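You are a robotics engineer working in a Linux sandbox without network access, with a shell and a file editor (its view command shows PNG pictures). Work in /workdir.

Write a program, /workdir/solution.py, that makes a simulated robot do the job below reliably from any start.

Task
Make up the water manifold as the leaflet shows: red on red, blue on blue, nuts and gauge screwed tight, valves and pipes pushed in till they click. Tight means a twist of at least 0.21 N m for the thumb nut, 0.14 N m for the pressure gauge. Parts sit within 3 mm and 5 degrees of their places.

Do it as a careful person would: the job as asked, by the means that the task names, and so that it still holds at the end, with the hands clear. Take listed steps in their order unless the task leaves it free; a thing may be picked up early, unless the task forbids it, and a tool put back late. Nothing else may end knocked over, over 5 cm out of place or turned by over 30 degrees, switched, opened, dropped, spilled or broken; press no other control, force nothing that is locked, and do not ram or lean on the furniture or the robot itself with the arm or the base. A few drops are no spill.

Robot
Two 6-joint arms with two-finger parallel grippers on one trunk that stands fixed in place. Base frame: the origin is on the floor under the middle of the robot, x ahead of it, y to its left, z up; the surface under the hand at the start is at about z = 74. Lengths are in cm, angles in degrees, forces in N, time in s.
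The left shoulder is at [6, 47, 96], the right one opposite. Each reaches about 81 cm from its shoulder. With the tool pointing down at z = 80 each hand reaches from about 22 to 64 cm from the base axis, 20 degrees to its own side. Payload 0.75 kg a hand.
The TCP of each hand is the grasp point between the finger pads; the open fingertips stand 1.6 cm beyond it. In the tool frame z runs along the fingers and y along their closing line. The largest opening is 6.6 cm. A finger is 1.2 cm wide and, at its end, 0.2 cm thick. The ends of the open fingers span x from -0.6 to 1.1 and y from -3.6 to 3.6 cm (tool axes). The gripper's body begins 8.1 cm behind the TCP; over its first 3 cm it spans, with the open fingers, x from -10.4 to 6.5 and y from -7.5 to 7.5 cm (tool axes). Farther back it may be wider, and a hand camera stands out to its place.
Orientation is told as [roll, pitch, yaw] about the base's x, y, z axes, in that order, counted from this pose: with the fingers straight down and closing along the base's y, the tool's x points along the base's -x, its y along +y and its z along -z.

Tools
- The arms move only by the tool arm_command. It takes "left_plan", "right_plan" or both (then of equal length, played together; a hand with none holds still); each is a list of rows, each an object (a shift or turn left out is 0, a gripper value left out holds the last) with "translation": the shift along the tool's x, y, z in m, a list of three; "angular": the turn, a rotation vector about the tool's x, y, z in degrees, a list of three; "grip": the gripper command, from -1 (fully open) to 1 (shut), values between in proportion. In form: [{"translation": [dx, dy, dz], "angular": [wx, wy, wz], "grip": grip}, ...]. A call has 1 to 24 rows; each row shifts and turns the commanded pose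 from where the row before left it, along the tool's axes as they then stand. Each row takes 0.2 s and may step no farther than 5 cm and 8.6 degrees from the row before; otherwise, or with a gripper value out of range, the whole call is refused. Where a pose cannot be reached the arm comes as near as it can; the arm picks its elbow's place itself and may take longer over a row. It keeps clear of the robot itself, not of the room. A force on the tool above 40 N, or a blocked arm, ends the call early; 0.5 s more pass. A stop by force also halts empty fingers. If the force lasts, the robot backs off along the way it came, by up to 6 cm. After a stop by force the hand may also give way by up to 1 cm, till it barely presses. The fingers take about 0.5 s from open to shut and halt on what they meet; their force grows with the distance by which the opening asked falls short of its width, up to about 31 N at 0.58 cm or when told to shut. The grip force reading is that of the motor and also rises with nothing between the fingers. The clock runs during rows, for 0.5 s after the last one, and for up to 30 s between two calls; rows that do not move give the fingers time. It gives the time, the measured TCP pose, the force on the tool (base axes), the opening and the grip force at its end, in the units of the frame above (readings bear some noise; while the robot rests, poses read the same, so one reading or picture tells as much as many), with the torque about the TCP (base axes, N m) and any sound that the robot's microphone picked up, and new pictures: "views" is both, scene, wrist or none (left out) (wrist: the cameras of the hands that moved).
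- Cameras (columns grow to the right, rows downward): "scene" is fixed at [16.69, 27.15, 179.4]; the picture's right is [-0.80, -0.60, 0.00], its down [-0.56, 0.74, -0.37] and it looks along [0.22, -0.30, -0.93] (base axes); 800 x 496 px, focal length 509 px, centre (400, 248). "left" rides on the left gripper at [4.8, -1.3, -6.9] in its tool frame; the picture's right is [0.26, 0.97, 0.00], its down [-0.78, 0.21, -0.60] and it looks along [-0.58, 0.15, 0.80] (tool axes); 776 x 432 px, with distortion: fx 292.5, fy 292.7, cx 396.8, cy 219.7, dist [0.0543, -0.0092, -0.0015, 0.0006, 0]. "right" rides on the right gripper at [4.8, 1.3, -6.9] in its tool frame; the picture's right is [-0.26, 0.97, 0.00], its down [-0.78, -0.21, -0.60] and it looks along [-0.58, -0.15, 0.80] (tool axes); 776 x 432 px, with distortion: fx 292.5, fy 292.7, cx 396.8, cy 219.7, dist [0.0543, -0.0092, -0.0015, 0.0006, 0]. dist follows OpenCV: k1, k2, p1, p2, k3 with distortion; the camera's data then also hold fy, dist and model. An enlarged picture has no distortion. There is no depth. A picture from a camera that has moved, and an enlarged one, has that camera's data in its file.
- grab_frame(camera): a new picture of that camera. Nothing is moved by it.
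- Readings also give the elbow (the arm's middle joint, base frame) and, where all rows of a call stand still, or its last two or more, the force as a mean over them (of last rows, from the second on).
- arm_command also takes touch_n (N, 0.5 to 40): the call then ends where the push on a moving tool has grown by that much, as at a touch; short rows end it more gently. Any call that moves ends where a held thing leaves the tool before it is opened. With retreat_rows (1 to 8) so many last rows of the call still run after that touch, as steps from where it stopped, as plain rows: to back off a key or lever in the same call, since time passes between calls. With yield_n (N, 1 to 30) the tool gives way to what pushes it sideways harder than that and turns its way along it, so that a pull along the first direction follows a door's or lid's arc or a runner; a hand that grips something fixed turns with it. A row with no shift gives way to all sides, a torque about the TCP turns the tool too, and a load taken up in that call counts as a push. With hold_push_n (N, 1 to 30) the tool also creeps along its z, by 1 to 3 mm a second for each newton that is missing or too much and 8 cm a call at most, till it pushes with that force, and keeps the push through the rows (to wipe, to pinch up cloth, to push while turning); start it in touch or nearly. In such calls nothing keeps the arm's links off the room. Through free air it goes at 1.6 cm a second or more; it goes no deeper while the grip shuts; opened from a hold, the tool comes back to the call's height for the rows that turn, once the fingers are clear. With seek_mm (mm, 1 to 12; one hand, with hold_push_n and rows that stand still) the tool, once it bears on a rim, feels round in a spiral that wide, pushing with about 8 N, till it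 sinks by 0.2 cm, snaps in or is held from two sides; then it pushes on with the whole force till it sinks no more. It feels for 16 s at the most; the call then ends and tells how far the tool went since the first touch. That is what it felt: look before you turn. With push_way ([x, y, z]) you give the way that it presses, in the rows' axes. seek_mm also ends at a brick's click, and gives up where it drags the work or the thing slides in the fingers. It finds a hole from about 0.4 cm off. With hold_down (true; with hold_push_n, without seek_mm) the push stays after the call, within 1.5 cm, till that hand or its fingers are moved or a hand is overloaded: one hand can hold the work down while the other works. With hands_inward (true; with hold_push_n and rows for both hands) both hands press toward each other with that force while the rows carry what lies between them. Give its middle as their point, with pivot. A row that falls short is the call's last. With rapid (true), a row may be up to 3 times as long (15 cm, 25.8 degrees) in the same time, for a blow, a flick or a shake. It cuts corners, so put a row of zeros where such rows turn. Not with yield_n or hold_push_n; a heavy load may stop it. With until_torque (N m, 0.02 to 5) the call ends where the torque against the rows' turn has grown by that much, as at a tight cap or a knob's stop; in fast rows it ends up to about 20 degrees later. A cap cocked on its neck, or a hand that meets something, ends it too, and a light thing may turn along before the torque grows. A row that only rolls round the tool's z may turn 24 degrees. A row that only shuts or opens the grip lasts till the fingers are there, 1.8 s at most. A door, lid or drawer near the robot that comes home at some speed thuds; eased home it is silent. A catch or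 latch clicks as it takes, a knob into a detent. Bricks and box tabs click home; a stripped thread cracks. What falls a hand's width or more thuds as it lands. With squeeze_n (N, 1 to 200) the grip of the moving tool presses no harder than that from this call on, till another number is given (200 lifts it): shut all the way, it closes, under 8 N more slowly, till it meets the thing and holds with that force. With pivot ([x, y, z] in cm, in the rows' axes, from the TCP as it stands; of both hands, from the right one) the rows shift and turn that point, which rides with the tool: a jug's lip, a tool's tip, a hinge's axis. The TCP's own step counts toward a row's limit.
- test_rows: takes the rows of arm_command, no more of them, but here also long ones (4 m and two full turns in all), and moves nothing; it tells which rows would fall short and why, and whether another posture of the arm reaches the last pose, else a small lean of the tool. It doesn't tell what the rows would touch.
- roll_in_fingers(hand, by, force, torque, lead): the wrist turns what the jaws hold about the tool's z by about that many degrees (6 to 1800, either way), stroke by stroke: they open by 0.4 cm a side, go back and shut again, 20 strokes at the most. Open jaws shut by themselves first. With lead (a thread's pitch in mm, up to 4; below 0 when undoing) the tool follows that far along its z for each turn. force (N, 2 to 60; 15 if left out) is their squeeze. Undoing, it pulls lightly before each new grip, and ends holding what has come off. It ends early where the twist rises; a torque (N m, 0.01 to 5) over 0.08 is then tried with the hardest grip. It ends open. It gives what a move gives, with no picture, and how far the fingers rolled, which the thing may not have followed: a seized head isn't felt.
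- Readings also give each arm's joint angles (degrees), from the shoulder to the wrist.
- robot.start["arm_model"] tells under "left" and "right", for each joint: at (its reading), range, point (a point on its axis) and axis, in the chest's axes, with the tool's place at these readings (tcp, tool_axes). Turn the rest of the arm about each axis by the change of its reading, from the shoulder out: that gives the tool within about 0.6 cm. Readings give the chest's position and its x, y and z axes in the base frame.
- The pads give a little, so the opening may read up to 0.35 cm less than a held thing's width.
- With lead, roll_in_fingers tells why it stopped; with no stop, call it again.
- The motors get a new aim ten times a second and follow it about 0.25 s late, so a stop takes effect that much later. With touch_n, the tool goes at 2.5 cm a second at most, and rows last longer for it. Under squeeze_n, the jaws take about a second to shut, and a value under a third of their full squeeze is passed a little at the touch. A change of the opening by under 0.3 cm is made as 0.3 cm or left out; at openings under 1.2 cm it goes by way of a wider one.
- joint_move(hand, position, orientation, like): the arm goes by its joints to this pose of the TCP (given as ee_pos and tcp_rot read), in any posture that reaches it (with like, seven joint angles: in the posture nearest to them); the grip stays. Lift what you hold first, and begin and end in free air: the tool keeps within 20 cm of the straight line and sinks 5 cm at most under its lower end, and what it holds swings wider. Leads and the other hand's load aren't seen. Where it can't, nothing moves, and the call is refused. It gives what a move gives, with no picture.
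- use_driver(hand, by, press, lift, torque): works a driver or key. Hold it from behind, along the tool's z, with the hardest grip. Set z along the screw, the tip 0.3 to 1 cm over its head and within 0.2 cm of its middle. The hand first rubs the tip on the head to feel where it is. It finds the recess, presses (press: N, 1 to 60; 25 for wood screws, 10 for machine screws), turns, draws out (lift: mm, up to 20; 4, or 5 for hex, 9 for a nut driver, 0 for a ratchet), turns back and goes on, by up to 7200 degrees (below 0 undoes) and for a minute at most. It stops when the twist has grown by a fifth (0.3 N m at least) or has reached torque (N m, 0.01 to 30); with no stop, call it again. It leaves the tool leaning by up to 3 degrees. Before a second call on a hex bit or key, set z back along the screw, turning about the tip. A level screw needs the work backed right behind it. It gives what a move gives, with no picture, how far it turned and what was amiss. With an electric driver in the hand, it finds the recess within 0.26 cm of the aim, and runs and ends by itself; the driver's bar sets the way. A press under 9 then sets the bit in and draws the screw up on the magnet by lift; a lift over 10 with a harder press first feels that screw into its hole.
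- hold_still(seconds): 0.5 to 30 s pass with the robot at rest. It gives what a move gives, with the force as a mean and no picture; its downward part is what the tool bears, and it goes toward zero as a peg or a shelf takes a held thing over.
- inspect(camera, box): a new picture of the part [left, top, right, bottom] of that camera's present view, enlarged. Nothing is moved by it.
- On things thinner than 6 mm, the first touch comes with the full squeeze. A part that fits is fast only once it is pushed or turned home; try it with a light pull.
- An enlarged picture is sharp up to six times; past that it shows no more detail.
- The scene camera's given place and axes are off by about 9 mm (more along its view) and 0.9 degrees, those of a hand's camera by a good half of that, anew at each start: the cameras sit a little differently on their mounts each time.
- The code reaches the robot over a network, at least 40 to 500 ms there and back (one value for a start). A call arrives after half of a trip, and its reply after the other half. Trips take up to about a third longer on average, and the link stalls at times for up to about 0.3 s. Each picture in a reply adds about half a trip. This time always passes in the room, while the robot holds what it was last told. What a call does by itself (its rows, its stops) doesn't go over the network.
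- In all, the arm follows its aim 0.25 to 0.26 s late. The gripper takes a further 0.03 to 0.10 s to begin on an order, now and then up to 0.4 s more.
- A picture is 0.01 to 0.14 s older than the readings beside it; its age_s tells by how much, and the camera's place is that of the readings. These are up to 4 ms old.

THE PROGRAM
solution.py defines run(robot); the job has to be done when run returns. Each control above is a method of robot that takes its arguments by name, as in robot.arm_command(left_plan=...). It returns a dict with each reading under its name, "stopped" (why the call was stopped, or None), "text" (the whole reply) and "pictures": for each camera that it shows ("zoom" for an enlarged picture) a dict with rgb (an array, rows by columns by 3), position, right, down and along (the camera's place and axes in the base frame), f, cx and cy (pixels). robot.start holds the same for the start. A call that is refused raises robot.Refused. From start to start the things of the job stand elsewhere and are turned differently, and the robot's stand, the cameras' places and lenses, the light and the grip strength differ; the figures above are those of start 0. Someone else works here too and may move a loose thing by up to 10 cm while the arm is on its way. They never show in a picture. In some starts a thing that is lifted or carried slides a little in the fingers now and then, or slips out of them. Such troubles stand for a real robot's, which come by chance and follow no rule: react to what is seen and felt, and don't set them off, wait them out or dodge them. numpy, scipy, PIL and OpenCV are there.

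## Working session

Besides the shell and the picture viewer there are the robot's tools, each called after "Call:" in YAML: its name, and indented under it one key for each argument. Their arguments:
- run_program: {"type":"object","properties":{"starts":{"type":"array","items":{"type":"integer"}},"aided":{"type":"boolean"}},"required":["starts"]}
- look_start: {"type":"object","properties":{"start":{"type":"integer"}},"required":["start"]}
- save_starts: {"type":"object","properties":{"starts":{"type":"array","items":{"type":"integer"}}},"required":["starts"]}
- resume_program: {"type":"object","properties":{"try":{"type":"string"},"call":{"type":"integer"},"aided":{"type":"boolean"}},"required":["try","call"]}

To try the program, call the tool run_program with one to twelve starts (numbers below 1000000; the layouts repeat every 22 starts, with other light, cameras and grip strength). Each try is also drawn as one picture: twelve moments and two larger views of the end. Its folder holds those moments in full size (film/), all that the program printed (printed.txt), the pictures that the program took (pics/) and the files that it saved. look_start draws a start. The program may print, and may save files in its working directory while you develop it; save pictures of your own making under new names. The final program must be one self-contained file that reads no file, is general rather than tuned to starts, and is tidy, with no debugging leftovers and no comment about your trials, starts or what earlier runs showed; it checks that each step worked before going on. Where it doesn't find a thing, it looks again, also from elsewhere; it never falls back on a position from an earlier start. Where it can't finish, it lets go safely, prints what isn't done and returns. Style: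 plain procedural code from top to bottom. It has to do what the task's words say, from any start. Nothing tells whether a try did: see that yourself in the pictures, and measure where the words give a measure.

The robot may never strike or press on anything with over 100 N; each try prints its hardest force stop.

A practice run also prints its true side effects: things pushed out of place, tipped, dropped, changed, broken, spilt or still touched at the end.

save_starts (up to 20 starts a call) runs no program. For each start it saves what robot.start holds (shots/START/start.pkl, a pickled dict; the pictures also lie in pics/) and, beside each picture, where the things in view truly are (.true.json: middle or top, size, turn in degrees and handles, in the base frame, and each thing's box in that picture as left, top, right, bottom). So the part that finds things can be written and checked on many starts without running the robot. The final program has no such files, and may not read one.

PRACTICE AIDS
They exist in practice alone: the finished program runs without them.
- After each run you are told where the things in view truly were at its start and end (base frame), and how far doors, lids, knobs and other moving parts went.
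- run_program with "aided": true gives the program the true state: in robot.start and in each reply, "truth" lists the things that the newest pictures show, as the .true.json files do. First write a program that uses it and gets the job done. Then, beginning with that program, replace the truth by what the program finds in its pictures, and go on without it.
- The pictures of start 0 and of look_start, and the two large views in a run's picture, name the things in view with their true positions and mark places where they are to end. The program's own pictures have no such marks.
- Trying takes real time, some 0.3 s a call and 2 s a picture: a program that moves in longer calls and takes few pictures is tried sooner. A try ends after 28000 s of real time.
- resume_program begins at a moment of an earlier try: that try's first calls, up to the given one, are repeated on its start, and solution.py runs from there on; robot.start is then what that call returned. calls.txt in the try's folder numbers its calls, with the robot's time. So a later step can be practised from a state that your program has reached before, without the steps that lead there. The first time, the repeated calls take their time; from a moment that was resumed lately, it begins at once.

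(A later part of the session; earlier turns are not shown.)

View /workdir/view/a.png

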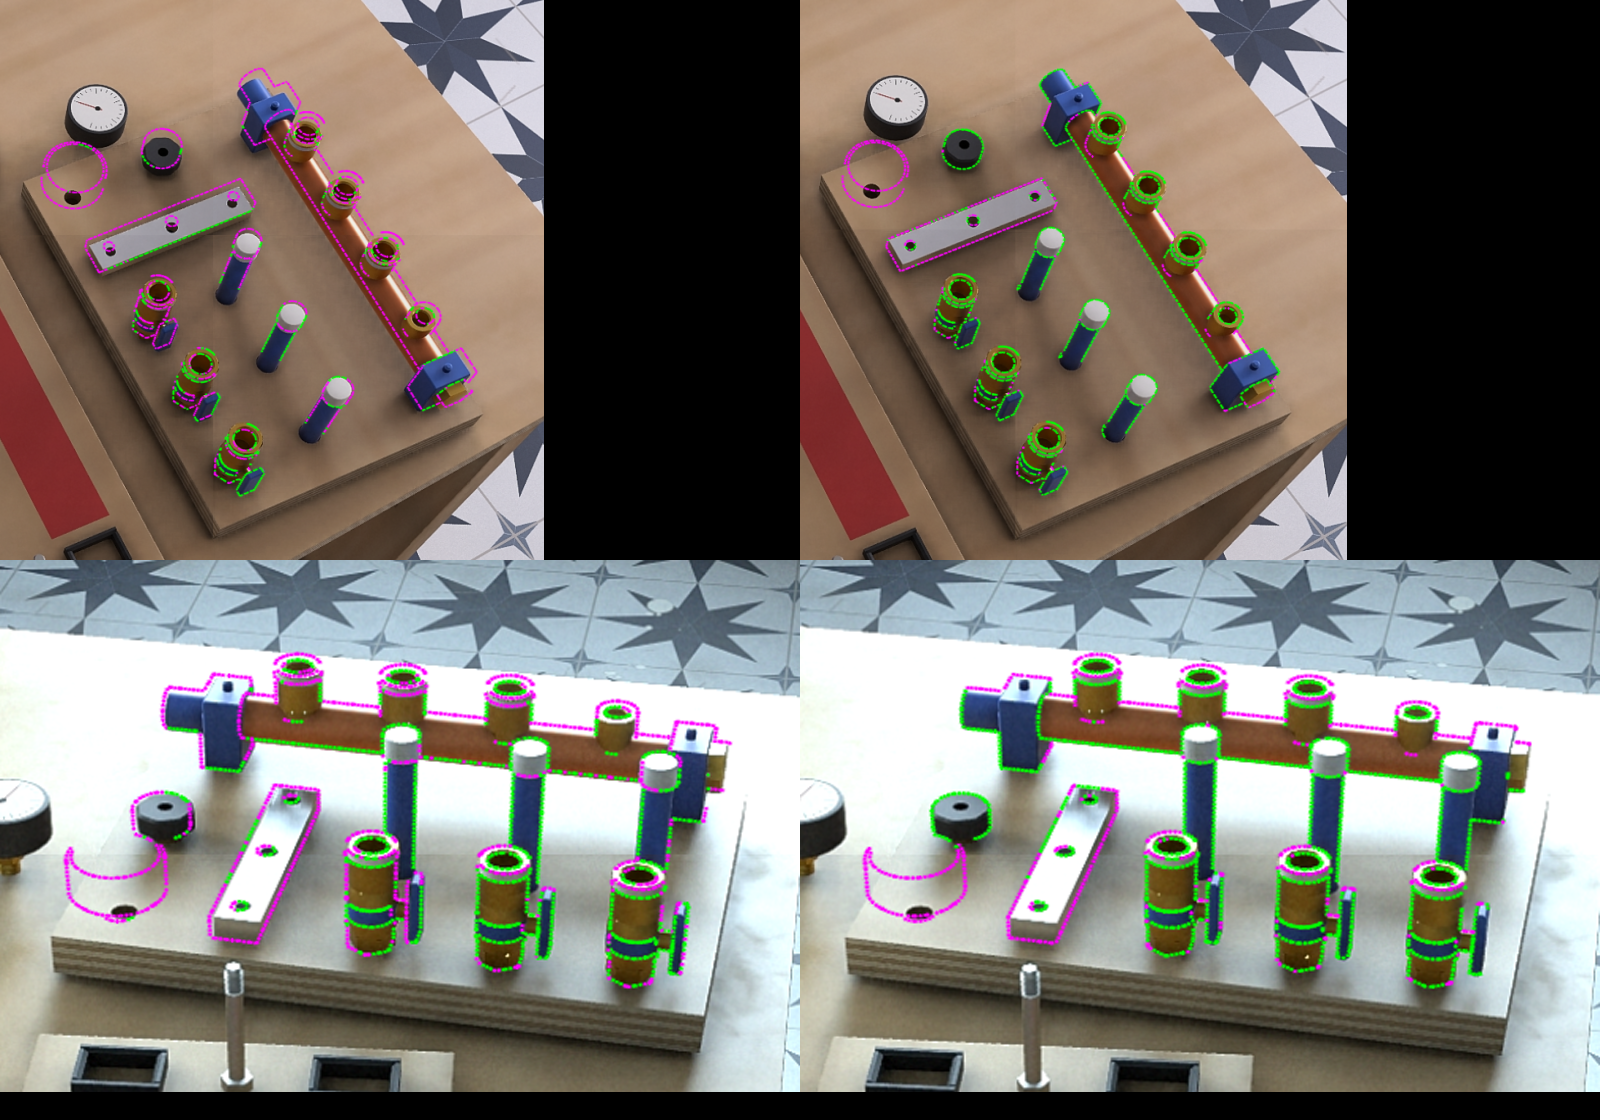

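```bash
cd /workdir && wc -l src/*.py && cat src/k_find.py
```

```text
    93 src/a_geom.py
    52 src/b_arm_model.py
   121 src/c_rays.py
   193 src/d_parts.py
   217 src/e_fit.py
    98 src/g_room.py
   390 src/h_hands.py
   328 src/i_plan.py
   455 src/j_skills.py
   292 src/k_find.py
   200 src/l_board.py
   110 src/m_main.py
  2549 total
# ---------------------------------------------------------------- finding things

ZOOM = 3
TELLING = np.where(np.isin(sorted(LOOKS), (RED, BLUE)), 2.0, 1.0)
# The ways in which each kind can rest: how far it is tipped over, and how far it is rolled about its own z.
RESTS = {'valve': [(0, 0), (180, 0), *[(90, roll) for roll in (25, 74, 135, 225, 286, 335)]],
         'pipe': [(0, 0), (180, 0), (90, 0)], 'nut': [(0, 0), (180, 0), (90, 0)],
         'gauge': [(0, 0), (180, 0), (50, 0), (90, 0)], 'bar': [(0, 0)], 'header': [(0, 0), (90, 0), (-90, 0)]}


def balanced(view, hiding):
    """The view with its colours corrected so that the table's wood has its usual colour; hiding lists the robot's own parts."""
    pixels = project(view, grid_over(np.arange(32, 68), np.arange(-55, 60), TABLE))
    wood = np.median(look_up(view.rgb, pixels[None, in_view(view, pixels)])[0], 0)
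    view.features, view.hiding = colour_features(view.rgb * (LOOKS[WOOD][0] / wood).astype(np.float32)), hiding
    return view


def scene_view(robot):
    """A sharp view from the scene camera, put together from enlarged pictures with their exposures matched."""
    plain = robot.grab_frame(camera='scene')['pictures']['scene']
    size = np.array(plain['rgb'].shape[1::-1])
    whole = dict(plain, dist=None, rgb=cv2.resize(plain['rgb'], size * ZOOM), **{key: ZOOM * plain[key] for key in ('f', 'cx', 'cy')})
    for tile in product(range(ZOOM), repeat=2):
        (left, top), (right, bottom) = (np.multiply(tile, size // ZOOM - 1) + [(0, 0), size // ZOOM + 3]).tolist()
        part = robot.inspect(camera='scene', box=[left, top, right, bottom])['pictures']['zoom']
        gain = np.median(plain['rgb'][top:bottom, left:right] / (cv2.resize(part['rgb'], (right - left, bottom - top)) + 0.5), (0, 1))
        scale = whole['f'] / part['f']
        shift = [whole[key] - 0.5 - scale * (part[key] - 0.5) for key in ('cx', 'cy')]
        cv2.warpAffine(np.clip(part['rgb'] * gain, 0, 255).astype(np.uint8), np.c_[scale * np.eye(2), shift], size * ZOOM,
                       whole['rgb'], borderMode=cv2.BORDER_TRANSPARENT)
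    return make_view(whole)


def patch_of(view, others, middle, half, cell):
    """A level square of the view, cell by cell: how much better each material fits there than the things known."""
    offsets = np.arange(-round(half / cell), round(half / cell) + 1) * cell
    points, eye = middle + grid_over(offsets, offsets, 0), view.pose[:3, 3]
    pixels, rays = project(view, points), unit(points - eye)
    distance, expected, _ = cast(others, eye, rays)
    features = look_up(view.features, pixels.reshape(len(offsets), -1, 2)).reshape(-1, 1, 3)
    density = np.exp(-0.5 * (((features - COLOUR) / SPREAD) ** 2).sum(-1)) / SPREAD.prod(1)
    likeness = density / (density + 0.08 * density.max(1, keepdims=True) + 0.3)
    explained = likeness[np.arange(len(rays)), expected]
    shown = in_view(view, pixels) & (expected != PAPER) & (expected != HAND)
    gains = (likeness - np.maximum(explained, 0.4)[:, None]) / 0.6 * shown[:, None] * TELLING
    return Record(eye=eye, rays=rays, side=len(offsets), gains=gains.astype(np.float32), distance=distance,
                  expected=expected, shown=shown)


def extent_of(view, group):
    """The middle of some things, half the side of the level square that they cover in the view, and a fitting cell size."""
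    corners, eye = np.concatenate([box_corners(thing) for thing in group]), view.pose[:3, 3]
    middle = corners.mean(0)
    cast_down = eye + (corners - eye) * (middle - eye)[2] / np.minimum((corners - eye)[:, 2:], -1)
    half = norm(cast_down - middle, axis=1).max()
    return middle, half, np.clip(half / 24, 0.2, 1.2)


def evidence(view, group, others):
    """How much of the view is better explained with these things than without, and how much of it they cover (cm2)."""
    middle, half, cell = extent_of(view, group)
    patch = patch_of(view, others, middle, half, cell)
    distance, material, _ = cast(group, patch.eye, patch.rays)
    seen = np.flatnonzero((distance < patch.distance + 0.05) & (material != patch.expected) & patch.shown)
    return patch.gains[seen, material[seen]].sum() * cell ** 2, len(seen) * cell ** 2


def moved_copies(group, at):
    """Copies of things, moved together so that the first has this pose."""
    return [make_thing(thing.kind, thing.colour, at @ inverse(group[0].pose) @ thing.pose) for thing in group]


def rest_poses(thing, spot):
    """The poses in which a thing can lie or stand at a spot, in all directions."""
    skin, poses = skin_of(thing.kind, thing.colour), []
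    for tip, roll in RESTS.get(thing.kind, [(0, 0)]):
        same_all_round = tip % 180 == 0 and thing.kind in ('pipe', 'nut', 'gauge')
        yaws = range(0, 360, 360 if same_all_round else 15 if thing.kind in TIGHT or thing.kind in SUNK else 6)
        for yaw in range(-30, 31, 5) if thing.kind == 'leaflet' else yaws:
            rotation = turn(Z * yaw) @ turn(X * tip) @ turn(Z * roll)
            points = skin @ rotation.T
            poses.append(pose(spot - np.r_[points.mean(0)[:2], points[:, 2].min()], rotation))
    return poses


def sweep(view, group, others, spot, reach):
    """Tries a group of things in every rest pose at every place near a spot; gives the best scores with their poses."""
    rests = [moved_copies(group, at) for at in rest_poses(group[0], spot)]
    middle = extent_of(view, rests[0])[0]
    half = max(extent[1] + norm(extent[0] - middle) for extent in (extent_of(view, rest) for rest in rests))
    cell = np.clip(half / 24, 0.25, 1.2)
    margin = round(reach / cell)
    patch = patch_of(view, others, middle, half + (margin + 2) * cell, cell)
    side, found = patch.side - 2 * margin, []
    floor = np.where(patch.expected == WOOD, -0.5, -0.1)[:, None]
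    gains = np.ascontiguousarray(np.maximum(patch.gains, floor).T.reshape(-1, patch.side, patch.side), np.float32)
    rays = patch.rays.reshape(patch.side, -1, 3)[margin:-margin, margin:-margin].reshape(-1, 3)
    for rest in rests:
        distance, material, _ = (values.reshape(side, side) for values in cast(rest, patch.eye, rays))
        inside = np.isfinite(distance).astype(np.float32)
        masks = {index: (material == index).astype(np.float32) for index in set(material.flat) - {WOOD, ANY}}
        ring = cv2.dilate(inside, np.ones((7, 7))) - cv2.dilate(inside, np.ones((3, 3)))
        alike = sum(np.maximum(gains[index], 0) * mask.sum() for index, mask in masks.items())
        scores = sum(cv2.matchTemplate(gains[index], mask, cv2.TM_CCORR) for index, mask in masks.items())
        scores -= cv2.matchTemplate(alike, ring / ring.sum(), cv2.TM_CCORR)
        for _ in range(2):
            x, y = np.unravel_index(scores.argmax(), scores.shape)
            found.append((scores[x, y] * cell ** 2, shifted(rest[0].pose, np.array([x - margin, y - margin, 0]) * cell)))
            scores[max(x - 10, 0):x + 11, max(y - 10, 0):y + 11] = -np.inf
    return found


def best_apart(found, most):
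    """The best scored poses, no two of them alike."""
    chosen = []
    for score, at in sorted(found, key=lambda pair: -pair[0]):
        if score > 0.5 and len(chosen) < most and all(max(np.divide(gap(at, other), (2.5, 40))) > 1 for other in chosen):
            chosen.append(at)
    return chosen


def rest_on(room, thing, eye, tilts=(0,)):
    """Slides a thing along the line of sight till it lies on what is under it, at the tilt that brings it lowest."""
    skin, options = skin_of(thing.kind, thing.colour), []
    middle, rises = apply(thing.pose, skin.mean(0)), np.arange(-14, 14, 0.05)
    sight, across = (eye - middle) / (eye - middle)[2], np.cross(Z, thing.pose[:3, :3] @ GRIP.get(thing.kind, [Z])[-1])
    for tilt in tilts:
        at = about(pose(middle), np.r_[0, 0, 0, across * tilt]) @ thing.pose
        points = apply(at, skin[::len(skin) // 150 + 1]) + rises[:, None, None] * sight
        rise = rises[(points[..., 2] >= top_at(room, points)).all(1).argmax()]
        options.append((rise + 0.02 * abs(tilt), shifted(at, rise * sight)))
    return min(options, key=lambda option: option[0])[1]


def try_pose(view, room, group, others, at, hole=None):
    """Fits a group of things to the view, starting from a pose in a hole or on the open ground, and scores the result."""
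    copies, eye, kind = moved_copies(group, at), view.pose[:3, 3], group[0].kind
    tilt = 8 * (abs(at[2, 2]) < 0.95 and kind != 'nut')
    for scale in (1, 0.4):
        rolls_down = kind == 'valve' and abs(copies[0].pose[2, 2]) < 0.15 and -0.65 < copies[0].pose[2, 1] < 0.65
        if rolls_down:
            copies = moved_copies(group, rolled_down(copies[0].pose))
        if not hole and kind not in BASES:
            copies = moved_copies(group, rest_on(room, copies[0], eye, range(-36, 37, 4) if tilt and scale == 1 else (0,)))
        spread = np.diag([0.15 if hole else 0.6] * 2 + [0.3 * bool(hole and hole.seat), tilt, tilt, 15 if kind in (*SUNK, *TIGHT) else 2.5])
        if tilt and not rolls_down:
            spread[3:, 2] = 2 * tilt * copies[0].pose[:3, :3] @ GRIP[kind][2]
        result = fit(view, copies, [freedom(copies, pose(centre_of(copies[0])), scale * spread)], others, [0])
        copies = moved_copies(group, result.poses[0])
    return Record(thing=group[0], copies=copies, hole=hole, share=result.share, upright=copies[0].pose[2, 2] > 0.95)


def holes_for(job, part):
    """The tray holes and the seats into which a lost part may have slid."""
    seats = [seat for seat in open_seats(job) if (seat.kind, seat.colour, seat.part) == (part.kind, part.colour, None)]
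    return [place for place in [place_of(job, seat) for seat in seats] + free_holes(job, part) if not is_lost(place.base)]


def place_under(job, part):
    """The hole or seat in which a part stands, or else the open ground."""
    for place in holes_for(job, part):
        offset = (part.pose - pose_of(place))[:3, 3]
        if part.pose[2, 2] > 0.95 and norm(offset[:2]) < 0.7 and offset[2] < place.depth + 0.3:
            return place
    return make_place(base_under(job, centre_of(part)), None)


def trials_for(job, view, room, thing, spots, reach):
    """The likeliest poses of a lost thing in a view."""
    group, known = group_of(job, thing), standing(job) + view.hiding
    holes = holes_for(job, thing)
    scores = [evidence(view, moved_copies(group, pose_of(hole)), known)[0] for hole in holes]
    trials = [try_pose(view, room, group, known, pose_of(hole), hole) for hole, score in zip(holes, scores)
              if score > max(0.5, 0.8 * max(scores))]
    count = sum(other.lost and other.shape is thing.shape for other in job.things)
    for coarse in best_apart([pair for spot in spots for pair in sweep(view, group, known, spot, reach)], 2 * count + 1):
        middle = centre_of(moved_copies(group, coarse)[0])
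        for at in best_apart(sweep(view, group, known, np.r_[middle[:2], TABLE], 0.25 * reach), 2):
            trials.append(try_pose(view, room, group, known, at))
    return trials


def convincing(job, view, trial):
    """Whether a trial explains enough of the view, better than the same part in the other colour, and lies on the table."""
    found = trial.copies[0]
    if centre_of(found)[0] < table_edge(job) - 3:
        return False
    if found.kind in BASES:
        return trial.gain > 30
    twins = [make_thing(found.kind, colour, found.pose) for colour in SIDE if found.colour not in (None, colour)]
    rivals = [evidence(view, [twin], standing(job) + view.hiding)[0] for twin in twins]
    return trial.share > 0.57 and trial.gain > max([0.1 * trial.area, 1.5] + rivals)


def find(job, view, spots, reach, kinds=RESTS):
    """Looks for the lost things of these kinds within reach of the spots, and keeps the best matches first."""
    room = make_room(standing(job))
    room.tops = cv2.erode(room.tops, np.ones((5, 5)))
    lost = {name_of(thing): thing for thing in job.things if thing.lost and thing.kind in kinds}
    trials = [trial for thing in lost.values() for trial in trials_for(job, view, room, thing, spots, reach)]
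    while trials:
        for trial in trials:
            trial.gain, trial.area = evidence(view, trial.copies, standing(job) + view.hiding)
        best = max(trials, key=lambda trial: trial.gain * (trial.share + 0.3 + 0.1 * bool(trial.hole) + 0.25 * trial.upright))
        thing = next(thing for thing in job.things if thing.lost and thing.shape is best.thing.shape)
        debug('trial', name_of(thing), convincing(job, view, best), best.hole and best.hole.base.kind, best.gain, best.area, best.share, best.copies[0].pose[:3, 3], best.copies[0].pose[2, :3])  #dbg
        if convincing(job, view, best):
            move_group(job, thing, best.copies[0].pose @ inverse(thing.pose))
            thing.lost = False
            if thing.kind not in BASES:
                come_to_rest(thing, place_under(job, thing))
        trials = [trial for trial in without(trials, [best]) if trial.gain > 1.5
                  and any(thing.lost and thing.shape is trial.thing.shape for thing in job.things)]


def between_trays(job):
    return np.mean([centre_of(tray) for tray in of_kind(job, 'tray') if not tray.lost] or [np.zeros(3)], 0)


def table_edge(job):
    """The x of the table's front edge, judged from the trays."""
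    return between_trays(job)[0] - 20


def check_places(job, view):
    """Fits the scene camera and all things to the view together; things that are not in their places are lost."""
    things = standing(job)
    loose = [thing for thing in top_down(job) if not thing.seat]
    freedoms = [freedom(group_of(job, thing), pose(centre_of(thing)), slack_of(thing) * (1, 1, 0, 1, 1, 1) * (6 if thing.kind in BASES else 0.5))
                for thing in loose]
    wide = [1 + index for index, thing in enumerate(loose) if thing.kind in ('board', 'tray') and job.camera is not None]
    result = fit(view, things, [freedom(things, view.pose, (0.5, 0.5, 0.9, 0.6, 0.6, 0.6))] + freedoms, view.hiding, wide, 4000)
    job.camera = view.pose = inverse(result.moves[0]) @ view.pose
    poses = inverse(result.moves[0]) @ result.poses
    for thing in loose:
        if result.shares[index_of(things, thing)] > SEEN or thing.kind in BASES:
            move_group(job, thing, poses[index_of(things, thing)] @ inverse(thing.pose))
    for thing in top_down(job):
        clamped = thing.seat and (thing.seat.fast or (thing.seat.done and any(seat.fast for seat in job.seats)))
        if thing.kind != 'tray' and not is_lost(thing) and not clamped:
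            group = group_of(job, thing)
            gain, area = evidence(view, group, without(standing(job), group) + view.hiding)
            debug('check', name_of(thing), gain, area, result.shares[index_of(things, thing)])  #dbg
            if area > 2 and gain < (-0.3 if result.shares[index_of(things, thing)] > 0.3 else 0.3) * area:
                lose(thing)


def survey(job):
    """Finds everything with the scene camera, while the arms are parked. Now and then lost parts are left to the hand cameras."""
    view = balanced(scene_view(job.robot), [link for arm in job.arms for link in links_of(arm.shoulder, arm.read)])
    view.pose = view.pose if job.camera is None else job.camera
    find(job, view, grid_over(48, (-36, 0, 36), TABLE), 20, ('board', 'tray'))
    if any(tray.lost for tray in of_kind(job, 'tray')):
        raise Setback('the trays are not seen')
    find(job, view, grid_over(*between_trays(job)[:2] + (30, 0), TABLE), 14, ('leaflet',))
    check_places(job, view)
    find(job, view, grid_over(48, (-36, 0, 36), TABLE), 20, ('board',))
    for _ in range(2 * (job.doubt % 6 != 4)):
        find(job, view, grid_over((36, 66), np.arange(-60, 61, 30), TABLE), 16)


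def search_with_hands(job, kind):
    """Looks for lost parts of a kind with the hand cameras till one is found: where one was last, then farther and farther off."""
    lost = [thing for thing in of_kind(job, kind) if thing.lost]
    last, middle = np.r_[centre_of(lost[0])[:2], TABLE], between_trays(job)
    sights = [(min(job.arms, key=lambda arm: norm(arm.shoulder - last)), last)]
    sights += [(arm, spot + job.random.uniform(-3, 3, 3) * (1, 1, 0)) for arm in job.arms
               for spot in grid_over(middle[0] + np.array([-11, 12]), middle[1] + arm.side * np.array([2, 24, 46]), TABLE)]
    for arm, spot in sorted(sights, key=lambda sight: norm(sight[1] - last)):
        if all(thing.lost for thing in lost):
            park_other(job, arm)
            travel(job, arm, viewing_pose(arm, spot))
            view = balanced(look(job, arm), fingers_of(arm, tool_pose(arm)))
            find(job, view, spot + grid_over((-9, 0, 9), (-9, 0, 9), 0), 5.5, (kind,))


def make_things():
    """The things of the job, all still to be found. The parts are looked for in their trays first."""
    table, board, leaflet = (make_thing(kind, None, pose(Z * TABLE)) for kind in ('table', 'board', 'leaflet'))
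    things = [table, board, leaflet]
    for colour in SIDE:
        tray = make_thing('tray', colour, table.pose)
        things.append(tray)
        for kind, slot, hole in tray_slots(colour):
            things.append(make_thing(kind, colour if kind in ('header', 'valve', 'pipe') else None, tray.pose @ slot))
            come_to_rest(things[-1], make_place(tray, slot, SUNK[kind] if hole else 0.0))
    for thing in things:
        thing.lost = thing.kind in BASES
    return things
```

```bash
cd /workdir && cat /tmp/t.py; cat dev/sv.py; cat dev/build.sh; cat src/m_main.py
```

```text
import sys; sys.argv.append('-v')
exec(open('/workdir/dev/sv.py').read())
ims=[]
for run in ('033_start56','033_start49'):
    view=balanced(scene_view(Replay(run,12)),[])
    job=Record(things=make_things(),arms=[],seats=make_seats(),camera=None)
    conv=convincing; convincing=lambda j,v,t: t.gain>10
    find(job, view, grid_over(48, (-36, 0, 36), TABLE), 20, ('board', 'tray'))
    tray=of_kind(job,'tray')[1]; g=group_of(job,tray)
    ims.append(crop(view,overlay(view,g,without(standing(job),g)),np.r_[box_corners(tray),box_corners(tray)+Z*8],20))
    find(job, view, grid_over(*between_trays(job)[:2] + (30, 0), TABLE), 14, ('leaflet',))
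    check_places(job,view)
    ims.append(crop(view,overlay(view,g,without(standing(job),g)),np.r_[box_corners(tray),box_corners(tray)+Z*8],20))
sheet(ims,2,800,560)
exec(open('/workdir/dev/t4.py').read())
class Replay:
    """replays the survey that ends at call `end`"""
    def __init__(s, run, end):
        d=glob.glob(f'runs/{run}*')[0]; log=pickle.load(open(d+'/log.pkl','rb'))
        ps=sorted([p for p in glob.glob(d+'/pics/*.png') if ('scene' in p or 'zoom' in p) and '/000_' not in p],key=lambda p:int(os.path.basename(p).split('_')[0]))
        ns=[n for n,(a,k,r) in enumerate(log,1) if a in ('grab_frame','inspect')]
        assert len(ps)==len(ns),(len(ps),len(ns))
        s.q=[p for n,p in zip(ns,ps) if n<=end][-10:]; s.n=end
    def pic(s):
        p=s.q.pop(0); return dict(json.load(open(p[:-4]+'.json')),rgb=np.array(Image.open(p).convert('RGB')))
    def grab_frame(s,camera): return {'pictures':{'scene':s.pic()}}
    def inspect(s,camera,box): return {'pictures':{'zoom':s.pic()}}
#!/bin/bash
# usage: build.sh [extra dev files...]
cd /workdir; cat src/*.py "$@" > solution.py; python3 -c "import ast;ast.parse(open('/workdir/solution.py').read())" && wc -l solution.py
# ---------------------------------------------------------------- the job

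MOST_SETBACKS_IN_A_ROW, MOST_SETBACKS = 9, 40


def open_and_rise(job, arm):
    """Takes the load off the hand, opens it a little and lifts it clear."""
    follow(job, arm, [arm.joints], free=False)
    set_opening(job, arm, min(arm.width + 1.4, OPEN) if arm.width > 1 else 0)
    glide(job, arm, raised(arm, tool_pose(arm), 4), step=0.8)


def put_aside(job, arm):
    """Puts the held part in a free hole, down on clear ground, or else back where it was taken."""
    part = arm.held
    glide(job, arm, raised(arm, tool_pose(arm), 3), step=0.8)
    set_opening(job, arm, 0, squeeze_n=200)
    still_held(arm)
    room = make_room(standing(job))
    places = free_holes(job, part) * (job.doubt < 4) + flat_rests(job, room, part)
    choice = best_place(arm, Record(room=room, hold=inverse(arm.hold), places=places, left=[place.cost for place in places]))
    place, spin = choice or (arm.origin, np.eye(4))
    if place.depth and job.doubt < 6:
        put(job, arm, place, spin)
        return
    travel(job, arm, raised(arm, tool_over(arm, place, spin, place.depth), 1 + SAG_MARGIN))
    settle(job, arm, tool_over(arm, place, spin, place.depth + 0.8), 0.15)
    lower(job, arm, place, spin, -0.5)
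    let_go(job, arm, place)


def clear_hands(job):
    """Empties both hands safely and parks them out of the scene camera's way."""
    for arm in job.arms:
        if arm.held and arm.held.base is None and job.doubt < 10:
            put_aside(job, arm)
        if not is_parked(arm):
            if arm.held and arm.held.base is None:
                lose(arm.held)
            arm.held = None
            open_and_rise(job, arm)
            park(job, arm)


def start_job(robot):
    job = Record(robot=robot, arms=[make_arm(robot.start, name) for name in ('left', 'right')], things=make_things(),
                 seats=make_seats(), random=np.random.default_rng(0), doubt=0, camera=None, heard='', board_placed=False)
    for arm in job.arms:
        arm.command = arm.parking
        angles = Rotation.from_matrix(arm.command[:3, :3] @ TOOL_DOWN).as_euler('xyz', True)
        take_readings(job, robot.joint_move(hand=arm.name, position=arm.command[:3, 3].tolist(), orientation=angles.tolist()))
    return job


def next_seat(job):
    """The seat to work on: one that is begun, else the one farthest from the arms, or another if that goes badly."""
    def nearness(seat):
        return not seat.part, -min(norm(pose_of(place_of(job, seat))[:3, 3] - arm.shoulder) for arm in job.arms)

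    seats = sorted(open_seats(job), key=nearness)
    return seats[job.doubt // 6 % len(seats)]


def work(job):
    """Looks at the whole table, then goes on with the leaflet's steps till all are done or one goes wrong."""
    clear_hands(job)
    survey(job)
    say('survey; lost', [name_of(thing) for thing in job.things if thing.lost])  #dbg
    if of_kind(job, 'board')[0].lost:
        raise Setback('the board is not seen')
    for arm in job.arms:
        if not arm.has_bearings:
            get_bearings(job, arm)
    for kind in {seat.kind for seat in open_seats(job)} if job.board_placed else RESTS:
        if any(thing.lost for thing in of_kind(job, kind)):
            search_with_hands(job, kind)
    if not job.board_placed:
        save_state(job)  #dbg
        place_board(job)
        return
    while open_seats(job):
        save_state(job)  #dbg
        seat = next_seat(job)
        fill(job, seat)
        job.doubt *= not seat.done


def run(robot):
    job = start_job(robot)
    for _ in range(MOST_SETBACKS):
        try:
            finished = not open_seats(job)
            work(job)
            if finished and not open_seats(job):
                break
        except Exception as setback:
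            say('SETBACK', setback if isinstance(setback, Setback) else 'CRASH ' + repr(setback) + __import__('traceback').format_exc())  #dbg
            print(f'Trying again: {setback}')
            for arm in job.arms:
                arm.failures, arm.target = arm.failures[-12:] + [arm.target] * (arm.target is not None), None
            job.doubt += 2
            if job.doubt >= 2 * MOST_SETBACKS_IN_A_ROW:
                break
    try:
        job.doubt = 6
        clear_hands(job)
    except Exception as setback:
        print(f'The hands could not be cleared: {setback}')
    missing = [name_of(seat) for seat in job.seats if not seat.done]
    print('Not done: ' + ', '.join(missing) if missing else 'The manifold is made up.')
```

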